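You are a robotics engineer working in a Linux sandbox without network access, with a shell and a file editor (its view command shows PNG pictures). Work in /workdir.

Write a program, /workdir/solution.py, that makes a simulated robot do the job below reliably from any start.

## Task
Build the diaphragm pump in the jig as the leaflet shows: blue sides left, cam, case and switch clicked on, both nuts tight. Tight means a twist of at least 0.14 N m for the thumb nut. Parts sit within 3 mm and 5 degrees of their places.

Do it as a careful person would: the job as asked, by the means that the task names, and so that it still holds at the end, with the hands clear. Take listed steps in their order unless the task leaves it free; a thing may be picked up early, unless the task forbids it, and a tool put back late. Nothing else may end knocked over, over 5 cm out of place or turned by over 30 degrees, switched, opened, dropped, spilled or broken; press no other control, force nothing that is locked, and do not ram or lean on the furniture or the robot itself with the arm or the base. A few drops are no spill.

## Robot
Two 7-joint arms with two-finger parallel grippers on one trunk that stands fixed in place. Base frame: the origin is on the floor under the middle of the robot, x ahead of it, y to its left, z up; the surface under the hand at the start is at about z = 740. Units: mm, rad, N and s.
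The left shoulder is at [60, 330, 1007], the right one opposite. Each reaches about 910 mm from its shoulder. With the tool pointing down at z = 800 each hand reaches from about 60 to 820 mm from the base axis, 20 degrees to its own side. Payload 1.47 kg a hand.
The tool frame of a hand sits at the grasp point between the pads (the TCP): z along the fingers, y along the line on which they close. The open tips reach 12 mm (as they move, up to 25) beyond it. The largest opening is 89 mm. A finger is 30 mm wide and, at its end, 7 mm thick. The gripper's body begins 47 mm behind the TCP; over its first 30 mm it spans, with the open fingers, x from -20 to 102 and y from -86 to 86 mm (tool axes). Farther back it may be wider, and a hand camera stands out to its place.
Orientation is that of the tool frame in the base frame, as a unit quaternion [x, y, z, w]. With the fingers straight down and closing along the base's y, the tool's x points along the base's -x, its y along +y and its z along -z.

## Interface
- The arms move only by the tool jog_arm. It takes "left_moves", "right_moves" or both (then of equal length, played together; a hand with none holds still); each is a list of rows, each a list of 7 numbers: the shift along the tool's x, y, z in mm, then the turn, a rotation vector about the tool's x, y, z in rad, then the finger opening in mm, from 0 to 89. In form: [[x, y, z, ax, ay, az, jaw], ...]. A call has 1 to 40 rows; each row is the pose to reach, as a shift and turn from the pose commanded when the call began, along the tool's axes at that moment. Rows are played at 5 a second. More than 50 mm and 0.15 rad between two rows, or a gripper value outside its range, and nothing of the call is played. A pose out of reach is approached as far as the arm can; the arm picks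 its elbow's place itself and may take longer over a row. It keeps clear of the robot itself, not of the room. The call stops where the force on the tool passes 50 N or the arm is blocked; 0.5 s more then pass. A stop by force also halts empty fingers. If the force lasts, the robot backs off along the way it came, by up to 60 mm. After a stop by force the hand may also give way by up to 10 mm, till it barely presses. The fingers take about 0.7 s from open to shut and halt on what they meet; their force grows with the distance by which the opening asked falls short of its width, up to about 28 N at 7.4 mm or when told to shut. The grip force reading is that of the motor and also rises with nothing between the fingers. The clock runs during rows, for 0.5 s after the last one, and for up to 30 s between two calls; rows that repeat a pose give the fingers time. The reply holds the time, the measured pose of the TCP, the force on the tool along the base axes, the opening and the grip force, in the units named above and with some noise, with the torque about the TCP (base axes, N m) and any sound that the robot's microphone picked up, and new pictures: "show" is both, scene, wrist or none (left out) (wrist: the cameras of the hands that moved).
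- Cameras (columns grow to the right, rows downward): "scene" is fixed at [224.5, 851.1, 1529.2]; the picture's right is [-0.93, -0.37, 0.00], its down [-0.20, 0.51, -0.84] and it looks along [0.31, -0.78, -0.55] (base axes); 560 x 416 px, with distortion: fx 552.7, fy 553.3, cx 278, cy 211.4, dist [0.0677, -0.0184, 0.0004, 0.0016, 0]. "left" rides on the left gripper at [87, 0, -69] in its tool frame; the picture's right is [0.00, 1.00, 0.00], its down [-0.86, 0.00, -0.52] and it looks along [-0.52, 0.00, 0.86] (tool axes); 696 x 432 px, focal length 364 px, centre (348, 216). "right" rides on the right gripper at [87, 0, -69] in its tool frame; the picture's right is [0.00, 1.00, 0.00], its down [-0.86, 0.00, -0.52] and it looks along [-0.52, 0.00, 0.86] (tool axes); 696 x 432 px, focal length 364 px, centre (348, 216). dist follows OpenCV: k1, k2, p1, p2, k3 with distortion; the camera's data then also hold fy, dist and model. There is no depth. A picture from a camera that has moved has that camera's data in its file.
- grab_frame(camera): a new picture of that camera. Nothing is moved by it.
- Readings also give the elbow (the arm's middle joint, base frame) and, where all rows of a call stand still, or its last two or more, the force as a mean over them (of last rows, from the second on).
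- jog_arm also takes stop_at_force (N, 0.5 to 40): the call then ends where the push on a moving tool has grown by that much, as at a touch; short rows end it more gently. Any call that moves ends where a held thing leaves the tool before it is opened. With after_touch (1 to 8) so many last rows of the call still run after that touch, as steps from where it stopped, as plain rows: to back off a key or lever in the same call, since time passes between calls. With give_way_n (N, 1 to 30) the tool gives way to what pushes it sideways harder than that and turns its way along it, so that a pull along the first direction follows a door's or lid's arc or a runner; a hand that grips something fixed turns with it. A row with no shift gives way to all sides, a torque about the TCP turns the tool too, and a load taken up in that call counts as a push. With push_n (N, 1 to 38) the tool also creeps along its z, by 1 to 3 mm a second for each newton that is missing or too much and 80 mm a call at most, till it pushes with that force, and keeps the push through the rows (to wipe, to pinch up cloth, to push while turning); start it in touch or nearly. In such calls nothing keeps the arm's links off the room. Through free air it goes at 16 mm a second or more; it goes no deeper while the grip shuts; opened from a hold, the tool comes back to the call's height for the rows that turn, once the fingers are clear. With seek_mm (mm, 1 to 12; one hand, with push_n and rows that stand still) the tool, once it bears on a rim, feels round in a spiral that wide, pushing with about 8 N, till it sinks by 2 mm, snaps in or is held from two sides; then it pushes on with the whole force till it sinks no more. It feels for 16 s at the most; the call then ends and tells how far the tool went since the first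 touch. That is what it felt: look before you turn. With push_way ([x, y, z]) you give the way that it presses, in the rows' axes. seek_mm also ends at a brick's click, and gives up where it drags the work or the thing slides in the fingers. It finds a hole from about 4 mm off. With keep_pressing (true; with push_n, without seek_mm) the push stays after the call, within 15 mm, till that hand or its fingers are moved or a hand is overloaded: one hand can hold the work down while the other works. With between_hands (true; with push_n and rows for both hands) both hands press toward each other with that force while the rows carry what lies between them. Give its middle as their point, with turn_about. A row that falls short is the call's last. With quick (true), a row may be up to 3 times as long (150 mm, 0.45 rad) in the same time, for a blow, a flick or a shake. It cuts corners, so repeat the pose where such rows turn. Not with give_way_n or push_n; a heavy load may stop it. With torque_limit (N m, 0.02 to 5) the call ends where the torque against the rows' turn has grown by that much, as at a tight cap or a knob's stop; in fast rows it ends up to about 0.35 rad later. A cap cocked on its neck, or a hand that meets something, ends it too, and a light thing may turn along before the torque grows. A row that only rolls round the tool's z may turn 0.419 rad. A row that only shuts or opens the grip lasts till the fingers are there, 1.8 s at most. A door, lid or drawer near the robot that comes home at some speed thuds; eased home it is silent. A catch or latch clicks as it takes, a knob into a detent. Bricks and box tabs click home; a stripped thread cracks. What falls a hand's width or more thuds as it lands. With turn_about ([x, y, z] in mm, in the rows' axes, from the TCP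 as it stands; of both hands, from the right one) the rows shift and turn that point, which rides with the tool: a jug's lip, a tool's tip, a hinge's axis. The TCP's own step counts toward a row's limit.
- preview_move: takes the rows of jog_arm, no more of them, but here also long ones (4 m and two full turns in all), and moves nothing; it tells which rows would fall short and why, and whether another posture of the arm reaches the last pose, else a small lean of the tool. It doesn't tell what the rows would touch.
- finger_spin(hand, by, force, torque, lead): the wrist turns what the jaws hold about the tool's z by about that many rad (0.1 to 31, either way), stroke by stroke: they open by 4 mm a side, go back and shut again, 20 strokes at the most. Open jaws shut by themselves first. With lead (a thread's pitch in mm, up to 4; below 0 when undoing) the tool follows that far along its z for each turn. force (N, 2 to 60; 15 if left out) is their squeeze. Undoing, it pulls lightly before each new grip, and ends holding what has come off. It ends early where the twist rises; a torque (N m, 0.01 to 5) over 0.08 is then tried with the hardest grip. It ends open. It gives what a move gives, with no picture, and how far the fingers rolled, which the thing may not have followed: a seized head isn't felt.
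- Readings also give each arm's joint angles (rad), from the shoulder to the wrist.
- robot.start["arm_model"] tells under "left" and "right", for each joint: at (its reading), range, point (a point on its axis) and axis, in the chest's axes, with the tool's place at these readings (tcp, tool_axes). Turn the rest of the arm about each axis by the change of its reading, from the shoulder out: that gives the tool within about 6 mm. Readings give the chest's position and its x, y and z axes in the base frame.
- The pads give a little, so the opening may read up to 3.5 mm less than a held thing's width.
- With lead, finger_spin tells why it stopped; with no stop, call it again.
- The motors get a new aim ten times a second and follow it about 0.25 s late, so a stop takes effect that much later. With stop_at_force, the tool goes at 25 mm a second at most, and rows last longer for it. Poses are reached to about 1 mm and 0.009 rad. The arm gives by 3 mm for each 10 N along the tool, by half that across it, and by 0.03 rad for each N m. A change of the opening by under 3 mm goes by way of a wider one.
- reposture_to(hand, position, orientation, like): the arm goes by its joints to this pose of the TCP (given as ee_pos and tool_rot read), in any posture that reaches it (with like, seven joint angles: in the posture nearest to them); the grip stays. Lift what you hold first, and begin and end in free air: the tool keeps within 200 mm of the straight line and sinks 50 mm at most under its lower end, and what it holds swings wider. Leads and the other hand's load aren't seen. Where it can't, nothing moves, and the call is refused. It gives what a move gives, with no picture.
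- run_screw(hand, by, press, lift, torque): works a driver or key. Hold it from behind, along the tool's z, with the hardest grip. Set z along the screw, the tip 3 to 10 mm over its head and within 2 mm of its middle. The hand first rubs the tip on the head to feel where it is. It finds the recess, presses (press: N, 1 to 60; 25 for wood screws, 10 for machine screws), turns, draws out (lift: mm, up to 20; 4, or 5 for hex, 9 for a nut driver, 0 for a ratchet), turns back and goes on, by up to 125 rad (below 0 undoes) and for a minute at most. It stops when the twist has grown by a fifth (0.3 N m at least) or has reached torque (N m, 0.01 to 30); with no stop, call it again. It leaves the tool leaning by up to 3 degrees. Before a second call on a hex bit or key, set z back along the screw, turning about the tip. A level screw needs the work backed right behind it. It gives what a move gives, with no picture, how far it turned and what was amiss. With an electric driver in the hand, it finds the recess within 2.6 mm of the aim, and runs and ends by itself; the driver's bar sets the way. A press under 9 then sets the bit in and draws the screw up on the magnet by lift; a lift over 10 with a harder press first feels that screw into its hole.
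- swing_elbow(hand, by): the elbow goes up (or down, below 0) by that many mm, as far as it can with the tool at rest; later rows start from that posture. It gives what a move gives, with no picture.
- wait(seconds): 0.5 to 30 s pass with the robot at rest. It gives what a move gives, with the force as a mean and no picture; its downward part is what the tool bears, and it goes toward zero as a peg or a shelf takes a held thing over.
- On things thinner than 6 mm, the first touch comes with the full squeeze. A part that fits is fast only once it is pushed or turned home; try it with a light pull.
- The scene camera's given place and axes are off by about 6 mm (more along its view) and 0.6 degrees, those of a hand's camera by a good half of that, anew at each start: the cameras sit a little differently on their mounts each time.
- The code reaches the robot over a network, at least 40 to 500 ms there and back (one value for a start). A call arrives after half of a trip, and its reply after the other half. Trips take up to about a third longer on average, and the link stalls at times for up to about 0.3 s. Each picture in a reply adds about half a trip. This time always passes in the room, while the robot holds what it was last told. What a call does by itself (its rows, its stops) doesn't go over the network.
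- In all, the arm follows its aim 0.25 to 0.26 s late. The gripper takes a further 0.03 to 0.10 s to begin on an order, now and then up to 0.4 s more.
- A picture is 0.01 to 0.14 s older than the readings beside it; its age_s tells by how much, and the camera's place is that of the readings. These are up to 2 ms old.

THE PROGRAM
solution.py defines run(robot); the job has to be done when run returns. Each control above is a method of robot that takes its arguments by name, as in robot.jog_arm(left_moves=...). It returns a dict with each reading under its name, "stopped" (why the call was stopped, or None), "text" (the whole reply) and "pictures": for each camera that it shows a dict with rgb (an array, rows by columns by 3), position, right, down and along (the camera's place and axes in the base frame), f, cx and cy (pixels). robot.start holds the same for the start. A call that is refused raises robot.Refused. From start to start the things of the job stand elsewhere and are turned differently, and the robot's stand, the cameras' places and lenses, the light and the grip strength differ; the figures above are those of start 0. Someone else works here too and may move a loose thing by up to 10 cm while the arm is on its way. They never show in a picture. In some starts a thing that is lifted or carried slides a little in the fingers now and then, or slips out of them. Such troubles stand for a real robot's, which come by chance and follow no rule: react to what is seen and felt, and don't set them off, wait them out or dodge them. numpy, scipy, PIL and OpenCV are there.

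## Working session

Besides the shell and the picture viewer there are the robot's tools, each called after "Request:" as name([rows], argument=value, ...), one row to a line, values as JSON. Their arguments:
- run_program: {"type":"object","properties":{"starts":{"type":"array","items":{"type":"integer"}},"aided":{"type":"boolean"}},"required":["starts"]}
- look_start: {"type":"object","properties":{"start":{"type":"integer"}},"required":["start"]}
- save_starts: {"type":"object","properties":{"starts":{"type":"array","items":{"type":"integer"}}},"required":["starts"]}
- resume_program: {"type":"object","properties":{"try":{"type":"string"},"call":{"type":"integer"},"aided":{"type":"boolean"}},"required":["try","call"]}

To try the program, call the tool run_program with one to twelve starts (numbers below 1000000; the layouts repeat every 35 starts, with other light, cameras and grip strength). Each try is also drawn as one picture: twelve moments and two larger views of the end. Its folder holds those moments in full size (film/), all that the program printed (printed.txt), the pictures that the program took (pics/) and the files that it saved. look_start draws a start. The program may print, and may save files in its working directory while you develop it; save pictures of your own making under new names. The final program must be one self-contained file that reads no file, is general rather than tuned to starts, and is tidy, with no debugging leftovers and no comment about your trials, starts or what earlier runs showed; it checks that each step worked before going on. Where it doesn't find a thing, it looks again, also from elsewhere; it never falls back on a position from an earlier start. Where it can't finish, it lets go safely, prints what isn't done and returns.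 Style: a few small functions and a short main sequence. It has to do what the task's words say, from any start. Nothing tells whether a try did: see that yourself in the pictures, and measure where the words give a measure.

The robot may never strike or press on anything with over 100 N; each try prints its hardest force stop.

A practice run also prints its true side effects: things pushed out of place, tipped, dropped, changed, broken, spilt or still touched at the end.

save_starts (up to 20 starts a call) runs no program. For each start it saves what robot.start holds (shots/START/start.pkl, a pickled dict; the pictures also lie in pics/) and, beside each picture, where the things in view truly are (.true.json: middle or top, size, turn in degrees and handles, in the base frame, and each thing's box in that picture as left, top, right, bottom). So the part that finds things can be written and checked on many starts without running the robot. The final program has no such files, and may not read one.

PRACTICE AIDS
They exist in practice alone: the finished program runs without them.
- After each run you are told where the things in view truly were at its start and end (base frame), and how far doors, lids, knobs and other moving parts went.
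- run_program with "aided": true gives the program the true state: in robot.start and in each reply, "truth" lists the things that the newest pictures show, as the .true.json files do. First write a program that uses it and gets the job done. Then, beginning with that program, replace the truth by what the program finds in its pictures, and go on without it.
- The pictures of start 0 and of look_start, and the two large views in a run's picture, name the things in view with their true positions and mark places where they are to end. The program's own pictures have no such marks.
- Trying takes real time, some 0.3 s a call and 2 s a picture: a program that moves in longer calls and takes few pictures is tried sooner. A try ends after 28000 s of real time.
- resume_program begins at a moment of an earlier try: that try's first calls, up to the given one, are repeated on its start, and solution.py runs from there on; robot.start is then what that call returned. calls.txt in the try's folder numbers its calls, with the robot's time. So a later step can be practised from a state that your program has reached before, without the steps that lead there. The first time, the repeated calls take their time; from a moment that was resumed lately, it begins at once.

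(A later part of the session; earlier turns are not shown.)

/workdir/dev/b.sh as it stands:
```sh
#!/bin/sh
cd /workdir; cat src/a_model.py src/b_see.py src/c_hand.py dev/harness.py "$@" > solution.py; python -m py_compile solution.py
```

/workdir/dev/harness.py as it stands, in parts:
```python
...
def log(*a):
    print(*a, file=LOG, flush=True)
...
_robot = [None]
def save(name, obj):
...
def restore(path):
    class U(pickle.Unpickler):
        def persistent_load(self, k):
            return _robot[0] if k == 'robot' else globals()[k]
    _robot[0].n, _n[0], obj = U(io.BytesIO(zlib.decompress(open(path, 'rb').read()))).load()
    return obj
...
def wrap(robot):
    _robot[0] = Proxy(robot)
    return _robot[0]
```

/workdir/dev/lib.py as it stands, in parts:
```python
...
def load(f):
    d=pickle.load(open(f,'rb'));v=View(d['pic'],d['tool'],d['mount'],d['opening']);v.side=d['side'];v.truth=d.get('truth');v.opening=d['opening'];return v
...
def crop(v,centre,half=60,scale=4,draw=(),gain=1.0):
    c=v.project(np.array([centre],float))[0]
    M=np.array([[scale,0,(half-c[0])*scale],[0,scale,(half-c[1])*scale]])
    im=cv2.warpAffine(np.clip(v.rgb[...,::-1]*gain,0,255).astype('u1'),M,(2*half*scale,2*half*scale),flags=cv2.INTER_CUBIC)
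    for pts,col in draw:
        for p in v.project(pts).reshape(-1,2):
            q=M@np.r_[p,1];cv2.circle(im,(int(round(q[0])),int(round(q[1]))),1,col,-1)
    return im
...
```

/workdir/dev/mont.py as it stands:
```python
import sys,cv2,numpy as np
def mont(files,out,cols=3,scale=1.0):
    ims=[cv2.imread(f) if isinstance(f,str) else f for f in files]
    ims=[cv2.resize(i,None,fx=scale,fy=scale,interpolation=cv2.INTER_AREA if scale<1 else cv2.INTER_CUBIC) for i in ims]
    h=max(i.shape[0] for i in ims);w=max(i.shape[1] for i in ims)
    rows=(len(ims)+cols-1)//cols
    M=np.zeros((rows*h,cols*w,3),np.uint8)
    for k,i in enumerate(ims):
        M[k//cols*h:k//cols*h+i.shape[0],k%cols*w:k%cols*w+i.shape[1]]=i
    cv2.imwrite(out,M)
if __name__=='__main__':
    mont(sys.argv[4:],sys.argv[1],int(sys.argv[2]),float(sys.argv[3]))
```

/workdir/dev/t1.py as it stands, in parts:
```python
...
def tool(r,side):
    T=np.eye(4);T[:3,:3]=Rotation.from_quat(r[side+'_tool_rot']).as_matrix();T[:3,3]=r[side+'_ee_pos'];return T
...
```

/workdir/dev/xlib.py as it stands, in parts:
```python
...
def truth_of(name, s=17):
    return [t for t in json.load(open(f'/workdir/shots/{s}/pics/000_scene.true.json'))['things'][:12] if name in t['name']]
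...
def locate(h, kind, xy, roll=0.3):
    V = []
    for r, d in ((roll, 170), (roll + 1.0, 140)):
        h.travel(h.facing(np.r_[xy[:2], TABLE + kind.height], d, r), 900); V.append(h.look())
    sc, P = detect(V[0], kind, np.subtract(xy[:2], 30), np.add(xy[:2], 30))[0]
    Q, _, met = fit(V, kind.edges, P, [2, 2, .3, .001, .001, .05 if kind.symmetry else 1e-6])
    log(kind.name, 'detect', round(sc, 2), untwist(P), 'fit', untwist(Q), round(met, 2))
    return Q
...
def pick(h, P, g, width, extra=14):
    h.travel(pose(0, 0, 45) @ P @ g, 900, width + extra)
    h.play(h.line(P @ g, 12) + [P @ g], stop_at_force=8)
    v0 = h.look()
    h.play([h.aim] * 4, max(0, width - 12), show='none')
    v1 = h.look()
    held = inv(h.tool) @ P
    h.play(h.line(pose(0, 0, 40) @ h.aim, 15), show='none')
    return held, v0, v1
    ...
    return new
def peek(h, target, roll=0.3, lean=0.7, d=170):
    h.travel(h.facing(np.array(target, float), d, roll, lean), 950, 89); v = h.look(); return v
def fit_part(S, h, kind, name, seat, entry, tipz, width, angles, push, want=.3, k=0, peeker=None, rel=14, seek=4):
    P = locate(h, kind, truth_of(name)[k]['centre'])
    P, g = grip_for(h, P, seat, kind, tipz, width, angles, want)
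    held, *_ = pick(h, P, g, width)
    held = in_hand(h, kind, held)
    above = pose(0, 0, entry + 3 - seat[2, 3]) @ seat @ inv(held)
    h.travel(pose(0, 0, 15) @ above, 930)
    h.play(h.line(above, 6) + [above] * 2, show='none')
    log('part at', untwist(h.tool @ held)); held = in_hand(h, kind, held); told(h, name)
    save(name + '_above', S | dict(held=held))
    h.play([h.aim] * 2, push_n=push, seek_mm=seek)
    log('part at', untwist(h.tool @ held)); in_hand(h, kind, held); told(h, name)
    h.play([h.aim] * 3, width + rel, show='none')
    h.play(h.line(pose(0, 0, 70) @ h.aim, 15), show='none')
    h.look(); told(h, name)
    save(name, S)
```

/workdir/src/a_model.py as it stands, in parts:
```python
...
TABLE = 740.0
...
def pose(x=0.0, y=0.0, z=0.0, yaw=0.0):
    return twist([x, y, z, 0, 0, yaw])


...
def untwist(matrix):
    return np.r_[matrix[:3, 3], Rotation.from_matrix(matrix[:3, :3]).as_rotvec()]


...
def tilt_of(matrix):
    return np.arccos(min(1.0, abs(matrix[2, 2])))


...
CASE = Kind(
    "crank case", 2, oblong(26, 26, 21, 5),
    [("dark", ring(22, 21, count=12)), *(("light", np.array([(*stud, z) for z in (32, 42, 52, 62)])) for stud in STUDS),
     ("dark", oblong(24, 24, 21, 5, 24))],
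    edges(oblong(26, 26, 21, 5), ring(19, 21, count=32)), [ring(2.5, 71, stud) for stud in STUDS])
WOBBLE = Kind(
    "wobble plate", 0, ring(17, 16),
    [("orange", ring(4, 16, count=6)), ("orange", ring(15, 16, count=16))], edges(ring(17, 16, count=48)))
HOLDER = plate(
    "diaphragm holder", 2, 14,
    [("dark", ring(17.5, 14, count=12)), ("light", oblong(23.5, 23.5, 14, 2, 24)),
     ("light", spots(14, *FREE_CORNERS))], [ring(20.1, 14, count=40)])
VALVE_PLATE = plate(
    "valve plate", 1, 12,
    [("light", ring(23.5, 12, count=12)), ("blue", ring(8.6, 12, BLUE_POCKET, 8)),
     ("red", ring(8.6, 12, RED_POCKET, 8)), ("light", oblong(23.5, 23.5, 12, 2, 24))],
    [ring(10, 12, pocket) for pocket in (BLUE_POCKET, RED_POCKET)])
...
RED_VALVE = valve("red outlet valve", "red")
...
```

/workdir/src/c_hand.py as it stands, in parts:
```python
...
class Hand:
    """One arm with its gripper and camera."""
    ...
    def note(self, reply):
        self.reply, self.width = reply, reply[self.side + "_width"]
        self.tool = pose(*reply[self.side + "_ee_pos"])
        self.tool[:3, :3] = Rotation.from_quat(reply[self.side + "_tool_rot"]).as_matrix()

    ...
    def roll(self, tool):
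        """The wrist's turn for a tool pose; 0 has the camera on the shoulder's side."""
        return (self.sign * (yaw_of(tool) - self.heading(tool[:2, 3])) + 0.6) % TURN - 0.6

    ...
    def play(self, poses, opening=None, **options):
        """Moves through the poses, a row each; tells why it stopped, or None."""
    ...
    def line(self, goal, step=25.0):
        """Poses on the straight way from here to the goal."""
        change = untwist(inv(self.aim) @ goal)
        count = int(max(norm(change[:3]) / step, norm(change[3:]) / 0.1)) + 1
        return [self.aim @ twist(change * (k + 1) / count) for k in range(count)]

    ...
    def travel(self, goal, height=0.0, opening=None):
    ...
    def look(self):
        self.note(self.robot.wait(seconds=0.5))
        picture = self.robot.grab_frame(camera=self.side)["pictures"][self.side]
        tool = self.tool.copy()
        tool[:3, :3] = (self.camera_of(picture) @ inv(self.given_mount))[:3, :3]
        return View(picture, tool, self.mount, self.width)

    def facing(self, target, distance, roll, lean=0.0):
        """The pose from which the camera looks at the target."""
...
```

View /workdir/runs/010_start17/film.png

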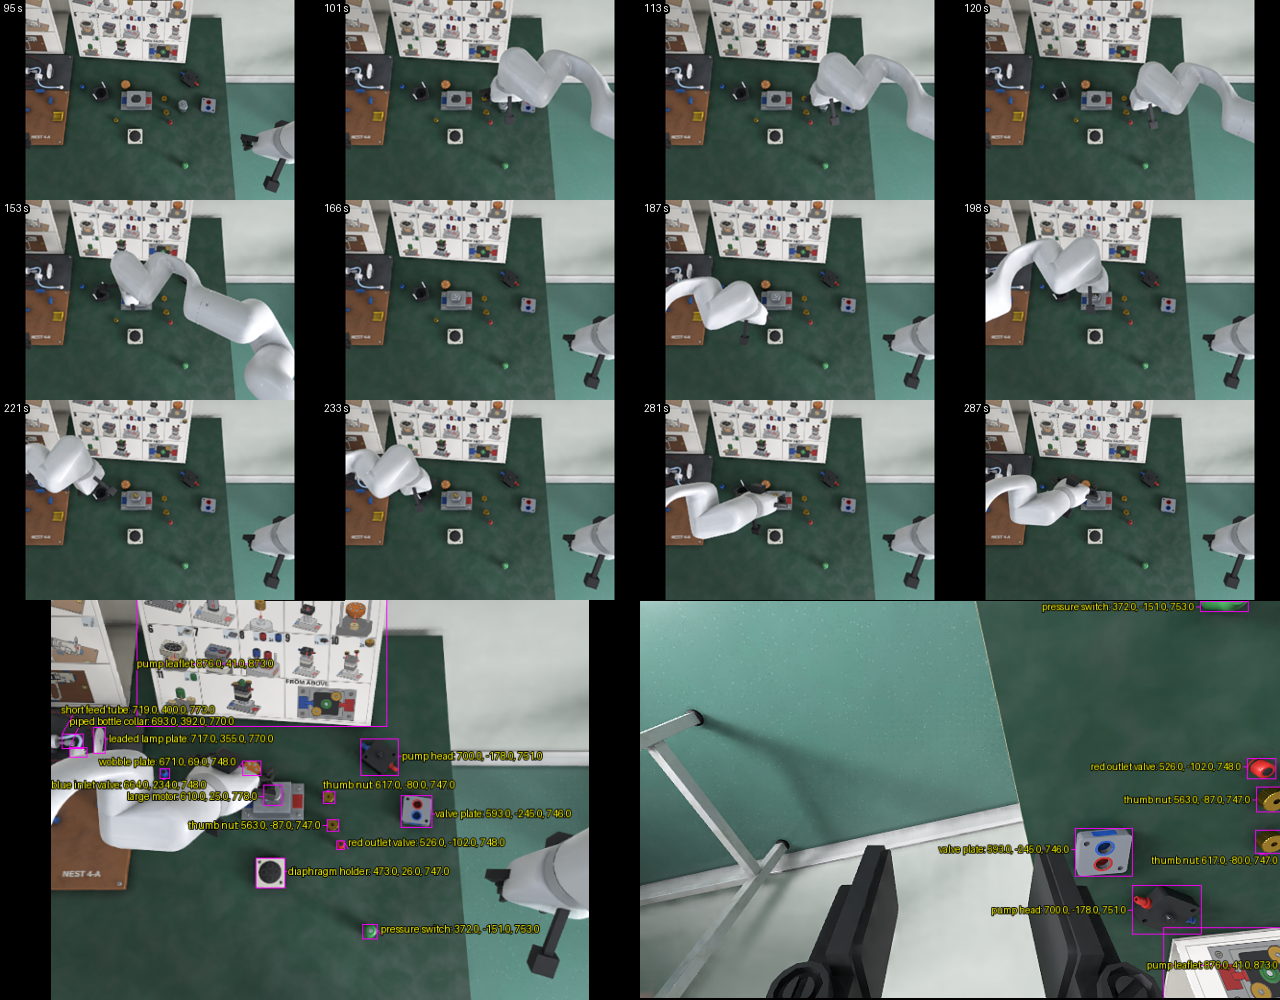

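```bash
cd /workdir; python - <<'E'
s=open('dev/xlib.py').read()
s=s.replace("h.travel(h.facing(np.r_[xy[:2], TABLE + kind.height], d, r), 900); V.append(h.look())","h.travel(high(h, np.r_[xy[:2], TABLE + kind.height], d, r, 0, 850), 900, 89); V.append(h.look())")
s=s.replace("h.travel(h.facing(np.array(target, float), d, roll, lean), 950, 89); v","h.travel(high(h, np.array(target, float), d, roll, lean, low), 950, 89); v").replace("lean=0.7, d=170):","lean=0.7, d=170, low=900):")
s+='''
def high(h, target, d, roll, lean, low):
    while h.facing(target, d, roll, lean)[2, 3] < low: d += 5
    return h.facing(target, d, roll, lean)
'''
open('dev/xlib.py','w').write(s)
E
cat > dev/x1.py <<'E'

def run(robot):
    robot = wrap(robot); robot.n = 0
    S = restore('/workdir/runs/009_start17/st_cam_103.pkl')
    L, R = S['hands']; jig = S['jig']
    Q = (0.0, np.pi / 2, np.pi, -np.pi / 2)
    fit_part(S, L, CASE, 'crank', jig @ pose(0, 0, 50), 810, 10, 52, Q, 20)
    peek(L, (610, 25, 800), .3, -.2, 130); peek(L, (610, 25, 800), .3, .4, 150)
    fit_part(S, L, WOBBLE, 'wobble', jig @ pose(0, 0, 60), 812, 9, 34, (np.pi / 4, -3 * np.pi / 4), 8, rel=8, want=.9) if 0 else 0
    fit_part(S, L, WOBBLE, 'wobble', jig @ pose(0, 0, 60), 812, 9, 34, (-np.pi / 4, 3 * np.pi / 4), 8, rel=8)
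    peek(L, (610, 25, 810), .3, .0, 140); peek(L, (610, 25, 810), .3, .4, 160)
    save('wob', S)
E
dev/b.sh dev/xlib.py dev/x1.py; cat > dev/lg.sh <<'E'
#!/bin/sh
d=$(ls -d /workdir/runs/* | tail -1); echo $d; grep -v '  view' $d/log.txt | cut -c1-${1:-420}; grep '  view' $d/log.txt | awk '{printf "%s ", $2}'; tail -3 $d/printed.txt
E
chmod +x dev/lg.sh
```

```text
(no output)
```

Request:
resume_program(try="009_start17", call=103, aided=true)

```text
start 17: the program ran to its end; ended at 344 s after 67 calls; force stops 0; side effects: none; picture: runs/011_start17/film.png
truly, at the start (base frame, mm): large motor middle [581.0, -147.0, 772.0], turned -167.0 degrees; wobble plate middle [671.0, 69.0, 748.0], turned 80.0 degrees; diaphragm holder middle [473.0, 26.0, 747.0], turned 2.0 degrees; valve plate middle [593.0, -245.0, 746.0], turned -8.0 degrees; blue inlet valve middle [664.0, 234.0, 748.0], turned 18.0 degrees; red outlet valve middle [526.0, -102.0, 748.0], turned 91.0 degrees; pump head middle [700.0, -178.0, 751.0], turned -130.0 degrees; brass cam middle [533.0, 98.0, 745.0], turned -111.0 degrees; crank case middle [634.0, 159.0, 775.0], turned -76.0 degrees; thumb nut middle [563.0, -87.0, 747.0], turned -178.0 degrees; thumb nut middle [617.0, -80.0, 747.0], turned 100.0 degrees; pressure switch middle [372.0, -151.0, 753.0], turned -121.0 degrees; short intake tube middle [662.0, 365.0, 760.0]; leaded lamp plate middle [717.0, 355.0, 770.0], turned -90.0 degrees; piped bottle collar middle [693.0, 392.0, 770.0], turned -90.0 degrees; short feed tube middle [719.0, 400.0, 773.0]
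truly, at the end (base frame, mm): large motor middle [610.0, 25.0, 778.0], turned 91.0 degrees; wobble plate middle [611.0, 26.0, 813.0], turned -143.0 degrees; diaphragm holder middle [473.0, 26.0, 747.0], turned 2.0 degrees; valve plate middle [593.0, -245.0, 746.0], turned -8.0 degrees; blue inlet valve middle [664.0, 234.0, 748.0], turned 18.0 degrees; red outlet valve middle [526.0, -102.0, 748.0], turned 91.0 degrees; pump head middle [700.0, -178.0, 751.0], turned -130.0 degrees; brass cam middle [610.0, 25.0, 805.0], turned -105.0 degrees; crank case middle [610.0, 25.0, 826.0], turned -89.0 degrees; thumb nut middle [563.0, -87.0, 747.0], turned -178.0 degrees; thumb nut middle [617.0, -80.0, 747.0], turned 100.0 degrees; pressure switch middle [372.0, -151.0, 753.0], turned -121.0 degrees; pump leaflet middle [876.0, 41.0, 873.0], turned -93.0 degrees; leaded lamp plate middle [717.0, 355.0, 770.0], turned -90.0 degrees; piped bottle collar middle [693.0, 392.0, 770.0], turned -90.0 degrees; short feed tube middle [719.0, 400.0, 773.0]
```

```bash
/workdir/dev/lg.sh
```

```text
/workdir/runs/011_start17
crank case detect 0.82 [632.99 159.6  740.     0.     0.     0.26] fit [633.85 158.98 739.13  -0.     0.     0.24] 0.42
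   #111 t228 jog_arm left {'stop_at_force': 8} pos [633.9 158.6 772.1] F [ 0.4 -0.2 -0.2] T [-0.01  0.01  0.01] w 66.2 g 0.1 | 
   #114 t231 jog_arm left {'show': 'none'} pos [633.8 158.7 772.2] F [-0.2  0.1  0. ] T [ 0.01 -0.02  0.01] w 52.1 g 27.9 | 
   #117 t234 jog_arm left {'show': 'none'} pos [634.3 159.2 811.1] F [ 0.2 -0.6  0.1] T [0.04 0.01 0.02] w 52.1 g 28.3 | 
   in hand [-0.57 -0.95 -0.06 -0.01  0.01  0.  ] 0.43 held at [ 0.59 -0.67 33.13] width 52.1
   #121 t241 jog_arm left {'show': 'none'} pos [611.   24.9 846.9] F [-0.3  0.  -0.1] T [ 0.   -0.02  0.  ] w 52.1 g 28.4 | 
part at [610.68  24.43 813.76   0.     0.     0.  ]
   in hand [ 0.17 -0.15 -0.17  0.   -0.    0.01] 0.48 held at [ 0.42 -0.82 33.3 ] width 52.1
      truth crank case [612.0, 25.0, 850.0] -90.0 0 [815.0, 886.0]
== saved crank_above at call 123
   #124 t251 jog_arm left {'push_n': 20, 'seek_mm': 4} pos [609.2  25.4 822.3] F [-0.2  1.9  1.4] T [ 0.   -0.01  0.  ] w 52.1 g 27.8 | the left tool went since the first touch: [-2.1, 0.7, -5.8] heard: snap stopped in row 2 (left hand): it sank and bears again, or is held from two sides; the commanded pose is now the measured one
part at [608.71  24.71 788.99   0.     0.01   0.01]
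   in hand [-0.2   0.04  0.23 -0.    0.   -0.01] 0.5 held at [ 0.62 -0.78 33.07] width 52.1
      truth crank case [610.0, 25.0, 826.0] -90.0 0 [790.0, 861.0]
   #127 t254 jog_arm left {'show': 'none'} pos [609.2  25.4 822.3] F [-0.2 -0.4 -0.2] T [ 0.   -0.02  0.  ] w 66.0 g 0.1 | 
   #128 t255 jog_arm left {'show': 'none'} pos [609.6  25.7 892.4] F [0.  0.8 0.2] T [ 0.    0.   -0.02] w 66.0 g 0.0 | 
      truth crank case [610.0, 26.0, 826.0] -90.0 0 [790.0, 861.0]
== saved crank at call 130
wobble plate detect 0.92 [671.31  68.83 740.     0.     0.     0.  ] fit [671.35  68.63 739.63  -0.     0.    -0.  ] 0.83
   #144 t285 jog_arm left {'stop_at_force': 8} pos [673.5  68.1 773.2] F [ 0.8  0.2 -0.3] T [ 0.   -0.02 -0.01] w 48.0 g 0.1 | 
   #147 t288 jog_arm left {'show': 'none'} pos [673.5  68.1 773.3] F [-1.5  0.4 -0.7] T [0.01 0.01 0.  ] w 34.0 g 28.1 | 
   #150 t291 jog_arm left {'show': 'none'} pos [670.7  67.7 814.1] F [-0.4  0.3 -1.1] T [0.   0.03 0.03] w 34.0 g 28.3 | 
   in hand [ 0.23  0.31  0.09  0.01  0.   -0.  ] 0.61 held at [ 2.21 -0.12 33.57] width 34.0
   #155 t304 jog_arm left {'show': 'none'} pos [609.1  27.2 849. ] F [-0.1  0.1 -0.5] T [ 0.    0.   -0.02] w 34.0 g 27.9 | 
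part at [610.76  25.57 815.43   0.    -0.    -0.  ]
   in hand [-0.44  0.39 -0.4  -0.01 -0.01  0.  ] 0.57 held at [ 1.62 -0.09 33.97] width 34.0
      truth wobble plate [611.0, 26.0, 824.0] -138.0 0 [816.0, 833.0]
== saved wobble_above at call 157
   #158 t323 jog_arm left {'push_n': 8, 'seek_mm': 4} pos [609.5  28.9 837.7] F [-1.2 -2.3  8. ] T [-0.15  0.07  0.  ] w 34.0 g 27.7 | the left tool went since the first touch: [0.5, 1.4, 0.2]
part at [610.58  27.22 803.75  -0.02  -0.    -0.04]
   in hand [-0.55 -0.11 -0.37 -0.   -0.01  0.  ] 0.6 held at [ 1.32  0.38 34.35] width 34.0
      truth wobble plate [611.0, 27.0, 813.0] -141.0 1 [804.0, 822.0]
   #161 t327 jog_arm left {'show': 'none'} pos [609.4  29.  837.4] F [-0.2  0.5  0.4] T [0.01 0.01 0.01] w 41.4 g 0.1 | 
   #162 t328 jog_arm left {'show': 'none'} pos [609.1  29.9 901.4] F [ 0.1  0.5 -0.2] T [ 0.02  0.05 -0.02] w 41.4 g 0.0 | 
      truth wobble plate [611.0, 26.0, 813.0] -143.0 0 [804.0, 821.0]
== saved wobble at call 164
== saved wob at call 170
31 32 33 34 35 36 37 38 39 40 41 42 43 44 45 46 47 48 49 50 
```

```bash
cd /workdir; cat > dev/t4.py <<'E'
exec(open('/workdir/dev/lib.py').read())
f=lambda k:load(f'runs/011_start17/v{k:03d}.pkl')
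mont([crop(f(39),(610,25,805),70,3,gain=1.8),crop(f(40),(610,25,805),70,3,gain=1.8),crop(f(43),(671,69,750),70,3),crop(f(45),f(45).tool[:3,3]-(0,0,25),70,3),crop(f(46),(610,25,815),70,3),crop(f(47),(610,25,815),70,3),crop(f(48),(610,25,815),70,3),crop(f(49),(610,25,815),70,3),crop(f(50),(610,25,815),70,3)],'view/a.png',3)
E
python dev/t4.py
```

```text
(no output)
```

View /workdir/view/a.png

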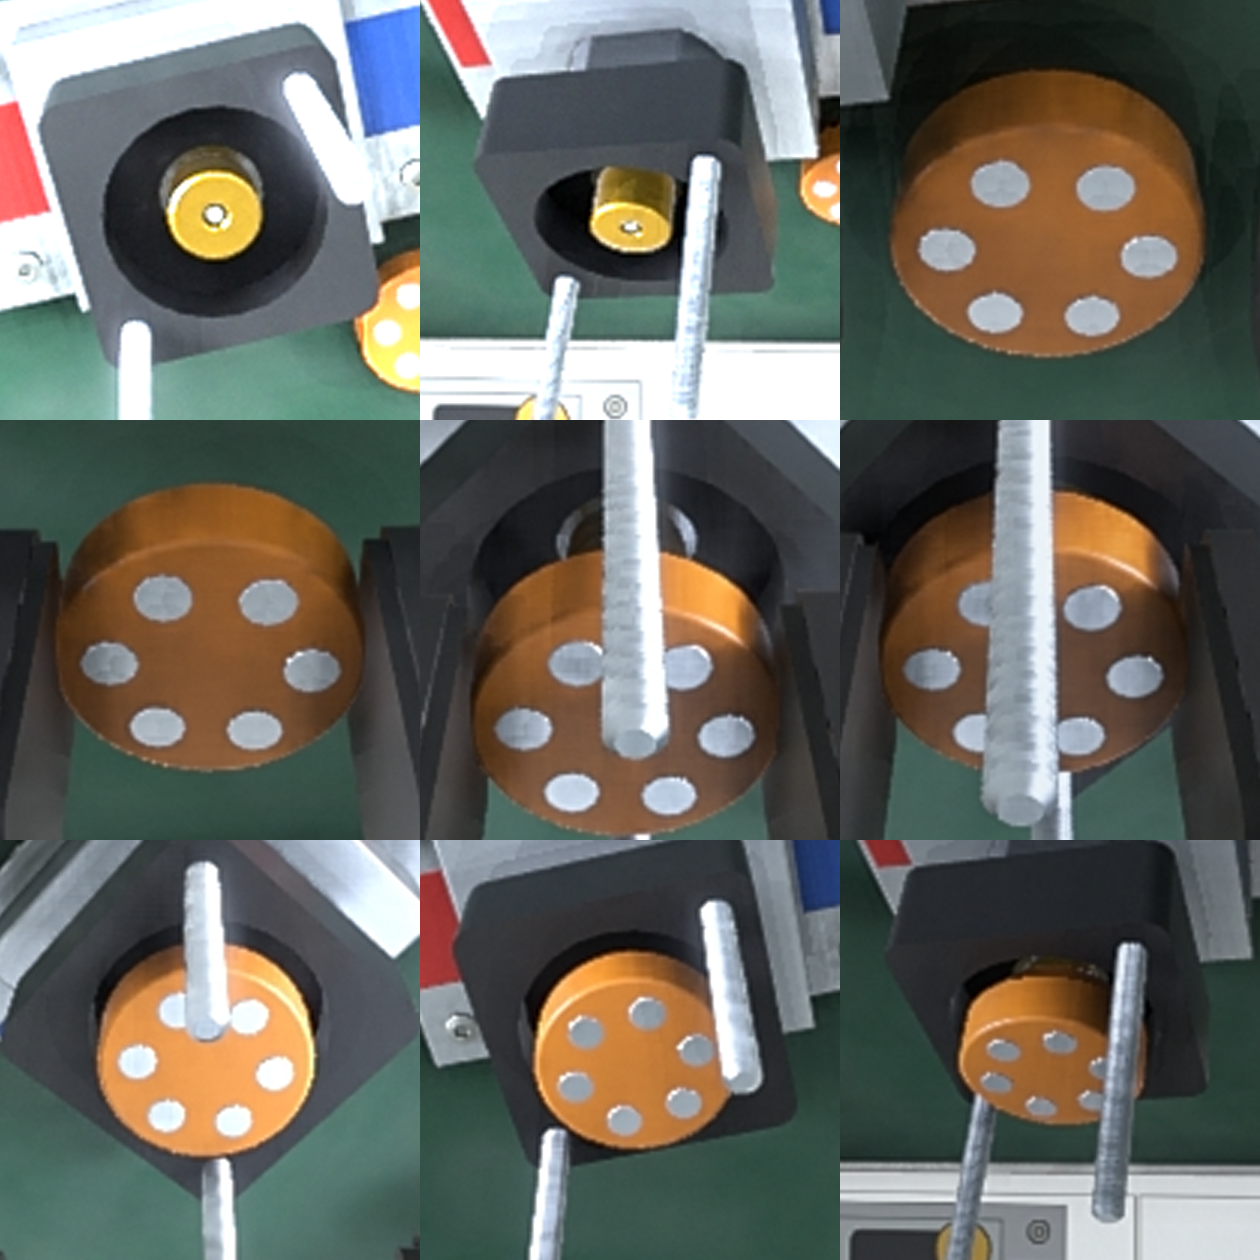

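```bash
cd /workdir; python - <<'E'
s=open('dev/xlib.py').read()
s=s.replace("""    h.play([h.aim] * 2, push_n=push, seek_mm=seek)
""","""    h.play(h.line(pose(0, 0, -1) @ seat @ inv(held), 4), stop_at_force=4)
    log('part at', untwist(h.tool @ held))
    if (h.tool @ held)[2, 3] > seat[2, 3] + 2: h.play([h.aim] * 2, push_n=push, seek_mm=seek)
    else: h.play([h.aim] * 5, push_n=push)
""").replace("h.travel(pose(0, 0, 15) @ above, 930)","h.travel(pose(0, 0, 15) @ above, 950)").replace("pose(0, 0, 70) @ h.aim, 15","pose(0, 0, 80) @ h.aim, 15").replace("width + extra)\n    h.play(h.line(P","width + extra)\n    h.play(h.line(P").replace("900, width + extra","930, width + extra").replace("0, 850), 900, 89)","0, 850), 930, 89)")
open('dev/xlib.py','w').write(s)
E
cat > dev/x1.py <<'E'

def run(robot):
    robot = wrap(robot); robot.n = 0
    S = restore('/workdir/runs/011_start17/st_wob_170.pkl')
    L, R = S['hands']; jig = S['jig']
    Q = (0.0, np.pi / 2, np.pi, -np.pi / 2)
    fit_part(S, L, HOLDER, 'holder', jig @ pose(0, 0, 71), 861, 3, 52, Q, 10)
    peek(L, (610, 25, 820), .3, .4, 160)
    L.travel(L.rest, 950)
    fit_part(S, R, VALVE_PLATE, 'valve plate', jig @ pose(0, 0, 85), 861, 3, 52, Q, 10)
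    peek(R, (610, 25, 837), .3, -.2, 130); peek(R, (610, 25, 837), .3, .4, 130)
    P = locate(R, RED_VALVE, truth_of('red')[0]['centre'])
    R.travel(high(R, P[:3, 3] + (0, 0, 8), 100, 0, .3, 800), 930, 89); R.look()
    R.travel(high(R, P[:3, 3] + (0, 0, 8), 100, 0, -.2, 800), 0, 89); R.look()
    save('vp', S)
E
dev/b.sh dev/xlib.py dev/x1.py
```

```text
(no output)
```

Request:
resume_program(try="011_start17", call=170, aided=true)

```text
start 17: the program crashed; ended at 348 s after 1 calls; force stops 0; side effects: none; picture: runs/012_start17/film.png
truly, at the start (base frame, mm): large motor middle [581.0, -147.0, 772.0], turned -167.0 degrees; wobble plate middle [671.0, 69.0, 748.0], turned 80.0 degrees; diaphragm holder middle [473.0, 26.0, 747.0], turned 2.0 degrees; valve plate middle [593.0, -245.0, 746.0], turned -8.0 degrees; blue inlet valve middle [664.0, 234.0, 748.0], turned 18.0 degrees; red outlet valve middle [526.0, -102.0, 748.0], turned 91.0 degrees; pump head middle [700.0, -178.0, 751.0], turned -130.0 degrees; brass cam middle [533.0, 98.0, 745.0], turned -111.0 degrees; crank case middle [634.0, 159.0, 775.0], turned -76.0 degrees; thumb nut middle [563.0, -87.0, 747.0], turned -178.0 degrees; thumb nut middle [617.0, -80.0, 747.0], turned 100.0 degrees; pressure switch middle [372.0, -151.0, 753.0], turned -121.0 degrees; short intake tube middle [662.0, 365.0, 760.0]; leaded lamp plate middle [717.0, 355.0, 770.0], turned -90.0 degrees; piped bottle collar middle [693.0, 392.0, 770.0], turned -90.0 degrees; short feed tube middle [719.0, 400.0, 773.0]
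truly, at the end (base frame, mm): large motor middle [610.0, 25.0, 778.0], turned 91.0 degrees; wobble plate middle [610.0, 25.0, 813.0], turned -147.0 degrees; diaphragm holder middle [473.0, 26.0, 747.0], turned 2.0 degrees; valve plate middle [593.0, -245.0, 746.0], turned -8.0 degrees; blue inlet valve middle [664.0, 234.0, 748.0], turned 18.0 degrees; red outlet valve middle [526.0, -102.0, 748.0], turned 91.0 degrees; pump head middle [700.0, -178.0, 751.0], turned -130.0 degrees; brass cam middle [610.0, 25.0, 805.0], turned -105.0 degrees; crank case middle [610.0, 25.0, 826.0], turned -89.0 degrees; thumb nut middle [563.0, -87.0, 747.0], turned -178.0 degrees; thumb nut middle [617.0, -80.0, 747.0], turned 100.0 degrees; pressure switch middle [372.0, -151.0, 753.0], turned -121.0 degrees; piped intake weight middle [657.0, 314.0, 757.0], turned 90.0 degrees; short intake tube middle [662.0, 365.0, 760.0]; pump leaflet middle [876.0, 41.0, 873.0], turned -93.0 degrees; leaded lamp plate middle [717.0, 355.0, 770.0], turned -90.0 degrees
Traceback (most recent call last):
  File "solution.py", line 605, in run
    fit_part(S, L, HOLDER, 'holder', jig @ pose(0, 0, 71), 861, 3, 52, Q, 10)
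    ~~~~~~~~^^^^^^^^^^^^^^^^^^^^^^^^^^^^^^^^^^^^^^^^^^^^^^^^^^^^^^^^^^^^^^^^^
  File "solution.py", line 577, in fit_part
    P = locate(h, kind, truth_of(name)[k]['centre'])
  File "solution.py", line 543, in locate
    h.travel(high(h, np.r_[xy[:2], TABLE + kind.height], d, r, 0, 850), 930, 89); V.append(h.look())
    ~~~~~~~~^^^^^^^^^^^^^^^^^^^^^^^^^^^^^^^^^^^^^^^^^^^^^^^^^^^^^^^^^^^^^^^^^^^^
  File "solution.py", line 451, in travel
    raise Trouble(f"the {self.side} hand did not get where it was going")
<run_path>.Trouble: the left hand did not get where it was going
```

```bash
/workdir/dev/lg.sh
```

```text
/workdir/runs/012_start17
  File "solution.py", line 451, in travel
    raise Trouble(f"the {self.side} hand did not get where it was going")
<run_path>.Trouble: the left hand did not get where it was going
```

```bash
cd /workdir; python - <<'E'
s=open('dev/harness.py').read()
s+='''
_travel = Hand.travel
def _logged_travel(self, goal, *a, **k):
    j0 = self.reply[self.side + '_joint angles']
    try:
        return _travel(self, goal, *a, **k)
    except Trouble:
        log('TRAVEL FAILED', self.side, 'goal', goal[:3, 3], 'roll', self.roll(goal), 'tilt', tilt_of(goal), 'at', self.tool[:3, 3], self.roll(self.tool), tilt_of(self.tool), 'joints', j0, '->', self.reply[self.side + '_joint angles'], self.reply[self.side + '_elbow'], '|', ' '.join(l for l in self.reply['text'].split('\\n') if not l.startswith(('left_', 'right_', 'time_s', 'chest'))))
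        raise
Hand.travel = _logged_travel
'''
open('dev/harness.py','w').write(s)
E
dev/b.sh dev/xlib.py dev/x1.py; python - <<'E'
import pickle
d=pickle.load(open('/workdir/shots/17/start.pkl','rb'))
print(d['arm_model']['left'])
E
```

```text
{'at': [0.46792, -0.08831, 0.04328, 2.07869, 0.00419, 1.15104, -2.63161], 'range': [[-3.05433, 3.05433], [-2.02458, 2.05949], [-3.05433, 3.05433], [-0.05236, 3.15905], [-3.05433, 3.05433], [-1.65806, 3.10669], [-3.05433, 3.05433]], 'point': [[60.0, 330.0, 0.0], [60.0, 330.0, 0.0], [37.0, 341.6, 291.9], [82.6, 316.1, 296.5], [383.0, 147.8, 227.7], [383.0, 147.8, 227.7], [449.4, 110.8, 130.7]], 'axis': [[0.0, 0.0, -1.0], [0.4511, 0.8925, 0.0], [0.0787, -0.0398, -0.9961], [0.4891, 0.8722, 0.0038], [-0.7972, 0.4453, 0.4075], [0.4877, 0.873, 0.0], [0.0, -0.0001, 1.0]], 'slides': [False, False, False, False, False, False, False], 'tcp': [449.4, 110.8, -19.1], 'tool_axes': [[-1.0, -0.0005, 0.0], [-0.0005, 1.0, 0.0001], [0.0, 0.0001, -1.0]]}
```

Request:
resume_program(try="011_start17", call=170)

```text
start 17: the program crashed; ended at 348 s after 1 calls; force stops 0; side effects: none; picture: runs/013_start17/film.png
truly, at the start (base frame, mm): large motor middle [581.0, -147.0, 772.0], turned -167.0 degrees; wobble plate middle [671.0, 69.0, 748.0], turned 80.0 degrees; diaphragm holder middle [473.0, 26.0, 747.0], turned 2.0 degrees; valve plate middle [593.0, -245.0, 746.0], turned -8.0 degrees; blue inlet valve middle [664.0, 234.0, 748.0], turned 18.0 degrees; red outlet valve middle [526.0, -102.0, 748.0], turned 91.0 degrees; pump head middle [700.0, -178.0, 751.0], turned -130.0 degrees; brass cam middle [533.0, 98.0, 745.0], turned -111.0 degrees; crank case middle [634.0, 159.0, 775.0], turned -76.0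 degrees; thumb nut middle [563.0, -87.0, 747.0], turned -178.0 degrees; thumb nut middle [617.0, -80.0, 747.0], turned 100.0 degrees; pressure switch middle [372.0, -151.0, 753.0], turned -121.0 degrees; short intake tube middle [662.0, 365.0, 760.0]; leaded lamp plate middle [717.0, 355.0, 770.0], turned -90.0 degrees; piped bottle collar middle [693.0, 392.0, 770.0], turned -90.0 degrees; short feed tube middle [719.0, 400.0, 773.0]
truly, at the end (base frame, mm): large motor middle [610.0, 25.0, 778.0], turned 91.0 degrees; wobble plate middle [610.0, 25.0, 813.0], turned -147.0 degrees; diaphragm holder middle [473.0, 26.0, 747.0], turned 2.0 degrees; valve plate middle [593.0, -245.0, 746.0], turned -8.0 degrees; blue inlet valve middle [664.0, 234.0, 748.0], turned 18.0 degrees; red outlet valve middle [526.0, -102.0, 748.0], turned 91.0 degrees; pump head middle [700.0, -178.0, 751.0], turned -130.0 degrees; brass cam middle [610.0, 25.0, 805.0], turned -105.0 degrees; crank case middle [610.0, 25.0, 826.0], turned -89.0 degrees; thumb nut middle [563.0, -87.0, 747.0], turned -178.0 degrees; thumb nut middle [617.0, -80.0, 747.0], turned 100.0 degrees; pressure switch middle [372.0, -151.0, 753.0], turned -121.0 degrees; piped intake weight middle [657.0, 314.0, 757.0], turned 90.0 degrees; short intake tube middle [662.0, 365.0, 760.0]; pump leaflet middle [876.0, 41.0, 873.0], turned -93.0 degrees; leaded lamp plate middle [717.0, 355.0, 770.0], turned -90.0 degrees
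Traceback (most recent call last):
  File "solution.py", line 615, in run
    fit_part(S, L, HOLDER, 'holder', jig @ pose(0, 0, 71), 861, 3, 52, Q, 10)
    ~~~~~~~~^^^^^^^^^^^^^^^^^^^^^^^^^^^^^^^^^^^^^^^^^^^^^^^^^^^^^^^^^^^^^^^^^
  File "solution.py", line 587, in fit_part
    P = locate(h, kind, truth_of(name)[k]['centre'])
  File "solution.py", line 553, in locate
    h.travel(high(h, np.r_[xy[:2], TABLE + kind.height], d, r, 0, 850), 930, 89); V.append(h.look())
    ~~~~~~~~^^^^^^^^^^^^^^^^^^^^^^^^^^^^^^^^^^^^^^^^^^^^^^^^^^^^^^^^^^^^^^^^^^^^
  File "solution.py", line 538, in _logged_travel
    return _travel(self, goal, *a, **k)
  File "solution.py", line 451, in travel
    raise Trouble(f"the {self.side} hand did not get where it was going")
<run_path>.Trouble: the left hand did not get where it was going
```

```bash
/workdir/dev/lg.sh 900
```

```text
/workdir/runs/013_start17
TRAVEL FAILED left goal [459.31  31.68 852.39] roll 0.3070975554771106 tilt 0.0 at [464.6  38.  854.5] 0.3036063375544704 0.0020002303731688612 joints [-0.742, 0.752, 1.41, 2.072, -1.154, 0.794, -2.086] -> [-0.56, 0.81, 1.386, 2.023, -0.904, 1.134, -2.225] [273.3, 403.2, 1203.8] | left joints allow a turn about the tool's z of: [0.873, -5.76]
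  File "solution.py", line 451, in travel
    raise Trouble(f"the {self.side} hand did not get where it was going")
<run_path>.Trouble: the left hand did not get where it was going
```

```bash
cd /workdir; cat > dev/rs.py <<'E'
import os
os.chdir('/tmp')
exec(''.join(open(f'/workdir/{f}').read() for f in ('src/a_model.py','src/b_see.py','src/c_hand.py','dev/harness.py')))
class R_: start={};Refused=Exception
wrap(R_())
E
python - <<'E'
exec(open('/workdir/dev/rs.py').read())
S=restore('/workdir/runs/011_start17/st_wob_170.pkl')
L=S['hands'][0]
print(untwist(inv(L.aim)@L.tool), L.aim[:3,3], tilt_of(L.aim))
print(L.reply['text'])
d=160
while L.facing(np.array([610,25,810.]),d,.3,.4)[2,3]<900:d+=5
G=L.facing(np.array([610,25,810.]),d,.3,.4);print(G[:3,3],untwist(inv(G)@L.tool))
E
```

```text
[ 0.13  0.73 -0.61  0.    0.   -0.  ] [555.36  49.75 901.07] 0.39905338241577076
time_s: 344.3
left_ee_pos: [555.2, 50.6, 901.5]
left_tool_rot: [0.101, 0.975, -0.078, 0.181]
left_force: [0.0, -0.3, 0.2]
left_mean force: [0.0, 0.01, 0.06]
left_wrist_torque: [0.03, 0.01, -0.04]
left_width: 88.8
left_grasp_force: 0.1
left_joint angles: [-0.742, 0.752, 1.41, 2.072, -1.154, 0.794, -2.086]
left_elbow: [245.5, 430.2, 1216.4]
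right_ee_pos: [407.7, -346.4, 967.0]
right_tool_rot: [0.134, 0.991, -0.01, -0.001]
right_force: [0.9, 0.4, -0.4]
right_mean force: [-0.06, 0.07, -0.07]
right_wrist_torque: [-0.07, -0.01, 0.0]
right_width: 46.6
right_grasp_force: 0.1
right_joint angles: [-1.744, 1.098, 2.112, 2.356, -0.88, 1.59, -2.124]
right_elbow: [59.2, -581.7, 1167.8]
chest position: [-0.1, -0.0, 1006.9]
chest axes: [[1.0, 0.0, 0.0], [0.0, 1.0, 0.0], [0.0, 0.0, 1.0]]
[555.52  49.43 900.93] [ 0.28  0.99 -0.85  0.    0.   -0.  ]
```

```bash
cd /workdir; python - <<'E'
exec(open('/workdir/dev/rs.py').read())
import glob
for f in sorted(glob.glob('/workdir/runs/00[89]*/st_*.pkl')+glob.glob('/workdir/runs/011*/st_*.pkl'),key=lambda f:int(f[:-4].split('_')[-1])):
    S=restore(f);r=max((h.reply for h in S['hands']),key=lambda r:r['time_s'])
    print(f[14:],r['time_s'],r['left_ee_pos'],r['right_ee_pos'],r['right_joint angles'],r['left_joint angles'])
E
```

```text
008_start17/st_cal_48.pkl 97.0 [400.2, 349.9, 960.4] [399.4, -349.7, 960.0] [-1.784, 1.138, 2.117, 2.4, -0.888, 1.576, -2.094] [-1.799, 1.105, 2.117, 2.398, -0.871, 1.557, -2.121]
009_start17/st_motor_above_68.pkl 134.1 [400.1, 349.7, 960.3] [610.3, 25.7, 828.6] [-0.023, 1.059, 1.023, 1.265, -0.894, 1.278, -0.588] [-1.794, 1.107, 2.117, 2.398, -0.874, 1.56, -2.112]
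009_start17/st_motor_76.pkl 153.0 [400.1, 349.7, 960.3] [398.6, -349.2, 960.4] [-1.761, 1.173, 2.115, 2.396, -0.906, 1.607, -2.084] [-1.794, 1.107, 2.117, 2.398, -0.874, 1.56, -2.112]
009_start17/st_cam_above_96.pkl 187.7 [611.9, 25.2, 840.4] [398.6, -349.1, 960.4] [-1.759, 1.173, 2.115, 2.396, -0.906, 1.607, -2.082] [-0.227, 1.093, 1.206, 1.384, -1.009, 1.347, -2.142]
009_start17/st_cam_103.pkl 196.9 [609.6, 24.1, 873.0] [398.6, -349.1, 960.4] [-1.759, 1.173, 2.115, 2.396, -0.906, 1.607, -2.082] [-0.216, 1.033, 1.213, 1.36, -0.955, 1.391, -2.149]
011_start17/st_crank_above_123.pkl 241.9 [611.0, 24.9, 846.9] [407.7, -346.3, 967.0] [-1.744, 1.096, 2.112, 2.356, -0.878, 1.588, -2.126] [-0.225, 1.056, 1.187, 1.403, -0.991, 1.328, -2.133]
011_start17/st_crank_130.pkl 256.5 [609.5, 25.4, 892.1] [407.7, -346.3, 967.0] [-1.744, 1.096, 2.112, 2.356, -0.878, 1.588, -2.126] [-0.213, 0.981, 1.194, 1.354, -0.906, 1.393, -2.176]
011_start17/st_wobble_above_157.pkl 305.0 [609.1, 27.2, 849.0] [407.7, -346.3, 967.0] [-1.744, 1.098, 2.112, 2.356, -0.88, 1.59, -2.124] [-0.084, 0.834, 0.841, 1.445, -0.646, 1.148, 0.073]
011_start17/st_wobble_164.pkl 329.3 [609.1, 29.7, 901.3] [407.7, -346.4, 967.0] [-1.744, 1.098, 2.112, 2.356, -0.88, 1.59, -2.124] [-0.072, 0.754, 0.836, 1.391, -0.56, 1.239, -0.005]
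011_start17/st_wob_170.pkl 344.3 [555.2, 50.6, 901.5] [407.7, -346.4, 967.0] [-1.744, 1.098, 2.112, 2.356, -0.88, 1.59, -2.124] [-0.742, 0.752, 1.41, 2.072, -1.154, 0.794, -2.086]
```

```bash
cd /workdir; python - <<'E'
s=open('dev/harness.py').read()
s+='''
def resume(path, hands=lambda S: S['hands']):
    S = restore(path)
    r = _robot[0].wait(seconds=0.5)
    for h in hands(S):
        h.note(r); log('resync', h.side, untwist(inv(h.aim) @ h.tool)); h.aim = h.tool
    return S
'''
open('dev/harness.py','w').write(s)
E
sed -i 's/S = restore(/S = resume(/' dev/x1.py; dev/b.sh dev/xlib.py dev/x1.py
```

```text
(no output)
```

Request:
resume_program(try="011_start17", call=170, aided=true)

```text
start 17: the program ran to its end; ended at 499 s after 79 calls; force stops 0; side effects: none; picture: runs/014_start17/film.png
truly, at the start (base frame, mm): large motor middle [581.0, -147.0, 772.0], turned -167.0 degrees; wobble plate middle [671.0, 69.0, 748.0], turned 80.0 degrees; diaphragm holder middle [473.0, 26.0, 747.0], turned 2.0 degrees; valve plate middle [593.0, -245.0, 746.0], turned -8.0 degrees; blue inlet valve middle [664.0, 234.0, 748.0], turned 18.0 degrees; red outlet valve middle [526.0, -102.0, 748.0], turned 91.0 degrees; pump head middle [700.0, -178.0, 751.0], turned -130.0 degrees; brass cam middle [533.0, 98.0, 745.0], turned -111.0 degrees; crank case middle [634.0, 159.0, 775.0], turned -76.0 degrees; thumb nut middle [563.0, -87.0, 747.0], turned -178.0 degrees; thumb nut middle [617.0, -80.0, 747.0], turned 100.0 degrees; pressure switch middle [372.0, -151.0, 753.0], turned -121.0 degrees; short intake tube middle [662.0, 365.0, 760.0]; leaded lamp plate middle [717.0, 355.0, 770.0], turned -90.0 degrees; piped bottle collar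 middle [693.0, 392.0, 770.0], turned -90.0 degrees; short feed tube middle [719.0, 400.0, 773.0]
truly, at the end (base frame, mm): large motor middle [610.0, 26.0, 778.0], turned 90.0 degrees; diaphragm holder middle [609.0, 26.0, 817.0], turned -90.0 degrees; valve plate middle [609.0, 25.0, 830.0], turned -90.0 degrees; blue inlet valve middle [664.0, 234.0, 748.0], turned 18.0 degrees; red outlet valve middle [526.0, -102.0, 748.0], turned 91.0 degrees; pump head middle [700.0, -178.0, 751.0], turned -130.0 degrees; crank case middle [610.0, 26.0, 826.0], turned -90.0 degrees; thumb nut middle [563.0, -87.0, 747.0], turned -178.0 degrees; thumb nut middle [617.0, -80.0, 747.0], turned 100.0 degrees; pressure switch middle [372.0, -151.0, 753.0], turned -121.0 degrees; short intake tube middle [662.0, 365.0, 760.0]; piped intake weight middle [657.0, 314.0, 757.0], turned 90.0 degrees; pump leaflet middle [876.0, 41.0, 873.0], turned -93.0 degrees; piped bottle collar middle [693.0, 392.0, 770.0], turned -90.0 degrees; black cell wire middle [686.0, 467.0, 757.0]; red cell wire middle [684.0, 472.0, 757.0]
```

```bash
/workdir/dev/lg.sh
```

```text
/workdir/runs/014_start17
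resync left [-1.97  8.86 -1.65 -0.01  0.   -0.02]
resync right [-6.39  5.81 -6.77  0.02 -0.   -0.03]
diaphragm holder detect 0.98 [472.79  25.57 740.     0.     0.     1.61] fit [472.99  25.62 739.69  -0.    -0.     1.61] 0.69
   #179 t365 jog_arm left {'stop_at_force': 8} pos [473.3  24.3 764. ] F [ 0.6 -0.6  0.2] T [-0.01 -0.01  0.  ] w 66.1 g 0.0 | 
   #182 t368 jog_arm left {'show': 'none'} pos [473.2  24.5 764. ] F [1.  0.6 0.4] T [ 0.01 -0.01 -0.04] w 51.8 g 27.8 | 
   #185 t371 jog_arm left {'show': 'none'} pos [475.4  26.6 804. ] F [0.1 0.1 0. ] T [-0.01  0.03 -0.02] w 51.8 g 27.5 | 
   in hand [-1.27 -0.08  0.35  0.01  0.    0.01] 0.72 held at [ 0.14  0.02 23.97] width 51.8
   #189 t382 jog_arm left {'show': 'none'} pos [609.7  25.8 888.9] F [0.7 0.8 0.6] T [ 0.01  0.   -0.03] w 51.8 g 27.8 | 
part at [609.75  25.63 864.93  -0.    -0.01   0.  ]
   in hand [-0.17  0.01  0.11  0.    0.    0.  ] 0.82 held at [ 0.32  0.03 23.86] width 51.8
      truth diaphragm holder [611.0, 26.0, 872.0] -90.0 1 [865.0, 880.0]
== saved holder_above at call 191
   #192 t384 jog_arm left {'stop_at_force': 4} pos [610.   25.  885.4] F [0.1 0.  0.4] T [-0.02 -0.01  0.  ] w 51.8 g 27.5 | stopped in row 3 (left hand): the force on the tool changed by as much as was asked; the commanded pose now lies on the row's line, as far along as the tool got
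part at [609.87  24.84 861.54  -0.    -0.     0.  ]
   #193 t397 jog_arm left {'push_n': 10, 'seek_mm': 4} pos [608.6  26.4 834.2] F [-0.2 -0.3  0. ] T [-0.01 -0.04  0.02] w 51.8 g 27.2 | the left tool went since the first touch: [-1.8, 1.5, -51.3] stopped in row 2 (left hand): it sank and bears again, or is held from two sides; the commanded pose is now the measured one
part at [608.28  26.43 810.34   0.01   0.    -0.01]
   in hand [-0.03  0.01  0.05 -0.   -0.   -0.  ] 0.75 held at [ 0.34  0.03 23.81] width 51.8
      truth diaphragm holder [610.0, 26.0, 817.0] -91.0 0 [810.0, 824.0]
   #196 t400 jog_arm left {'show': 'none'} pos [608.7  26.3 834.2] F [ 0.  -0.1 -0.2] T [-0.02 -0.03  0.01] w 66.1 g 0.0 | 
   #197 t402 jog_arm left {'show': 'none'} pos [609.9  27.7 914.2] F [ 0.3  0.3 -0.6] T [ 0.03 -0.03  0.03] w 66.1 g 0.0 | 
      truth diaphragm holder [610.0, 26.0, 817.0] -91.0 0 [810.0, 824.0]
== saved holder at call 199
valve plate detect 0.92 [ 593.03 -245.44  740.      0.      0.      1.44] fit [ 593.   -245.24  739.87   -0.     -0.      1.43] 0.84
   #211 t433 jog_arm right {'stop_at_force': 8} pos [ 592.5 -245.7  765.4] F [ 0.1 -0.1  0.1] T [0.   0.01 0.  ] w 66.0 g 0.0 | 
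   #214 t436 jog_arm right {'show': 'none'} pos [ 592.6 -245.5  765.8] F [-0.4  0.4 -0.1] T [-0.01 -0.01 -0.02] w 51.8 g 28.0 | 
   #217 t438 jog_arm right {'show': 'none'} pos [ 591.8 -247.4  805.9] F [-1.4 -0.7 -0.8] T [-0.03  0.   -0.02] w 51.8 g 28.2 | 
   in hand [-0.45  0.77  0.51  0.   -0.   -0.01] 0.82 held at [ 0.47 -0.09 25.42] width 51.8
   #221 t449 jog_arm right {'show': 'none'} pos [609.8  24.3 890. ] F [-0.8 -0.6  0.7] T [0.   0.02 0.01] w 51.8 g 28.0 | 
part at [609.67  24.66 864.58   0.     0.     0.  ]
   in hand [-0.04  0.21  0.18  0.    0.   -0.  ] 0.83 held at [ 0.68 -0.12 25.24] width 51.8
      truth valve plate [610.0, 24.0, 870.0] -90.0 0 [864.0, 876.0]
== saved valve plate_above at call 223
   #224 t453 jog_arm right {'stop_at_force': 4} pos [608.7  25.1 849.8] F [1.2 1.1 2. ] T [ 0.05 -0.06  0.  ] w 51.8 g 27.8 | 
part at [608.57  25.71 824.56   0.01   0.     0.  ]
   #225 t455 jog_arm right {'push_n': 10} pos [608.6  25.4 849.8] F [-0.3 -0.9 10.4] T [0.12 0.12 0.05] w 51.8 g 28.0 | 
part at [608.51  25.97 824.56   0.     0.     0.  ]
   in hand [ 0.03  0.15  0.14  0.   -0.    0.  ] 0.66 held at [ 0.82 -0.09 25.1 ] width 51.8
      truth valve plate [609.0, 25.0, 830.0] -90.0 0 [824.0, 836.0]
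   #228 t458 jog_arm right {'show': 'none'} pos [608.6  25.2 849.8] F [0.2 0.1 0. ] T [-0.01 -0.05  0.01] w 66.4 g 0.0 | 
   #229 t460 jog_arm right {'show': 'none'} pos [608.7  25.5 923. ] F [-0.4 -0.2 -0.3] T [-0.02  0.03  0.  ] w 66.4 g 0.1 | 
      truth valve plate [609.0, 25.0, 830.0] -90.0 0 [824.0, 836.0]
== saved valve plate at call 231
red outlet valve detect 1.0 [ 525.89 -102.23  740.      0.      0.      0.  ] fit [ 525.85 -102.23  740.     -0.      0.      0.  ] 0.81
== saved vp at call 249
51 52 53 54 55 56 57 58 59 60 61 62 63 64 65 66 67 68 69 70 71 72 73 
```

```bash
cd /workdir; cat > dev/t4.py <<'E'
exec(open('/workdir/dev/lib.py').read())
f=lambda k:load(f'runs/014_start17/v{k:03d}.pkl')
mont([crop(f(56),(610,25,875),110,2),crop(f(57),(610,25,825),110,2),crop(f(59),(610,25,810),73,3),crop(f(67),(610,25,830),73,3),crop(f(68),(610,25,830),73,3),crop(f(69),(610,25,825),73,3),crop(f(71),(526,-102,748),36,6),crop(f(72),(526,-102,748),36,6),crop(f(73),(526,-102,748),36,6)],'view/a.png',3)
E
python dev/t4.py
```

```text
(no output)
```

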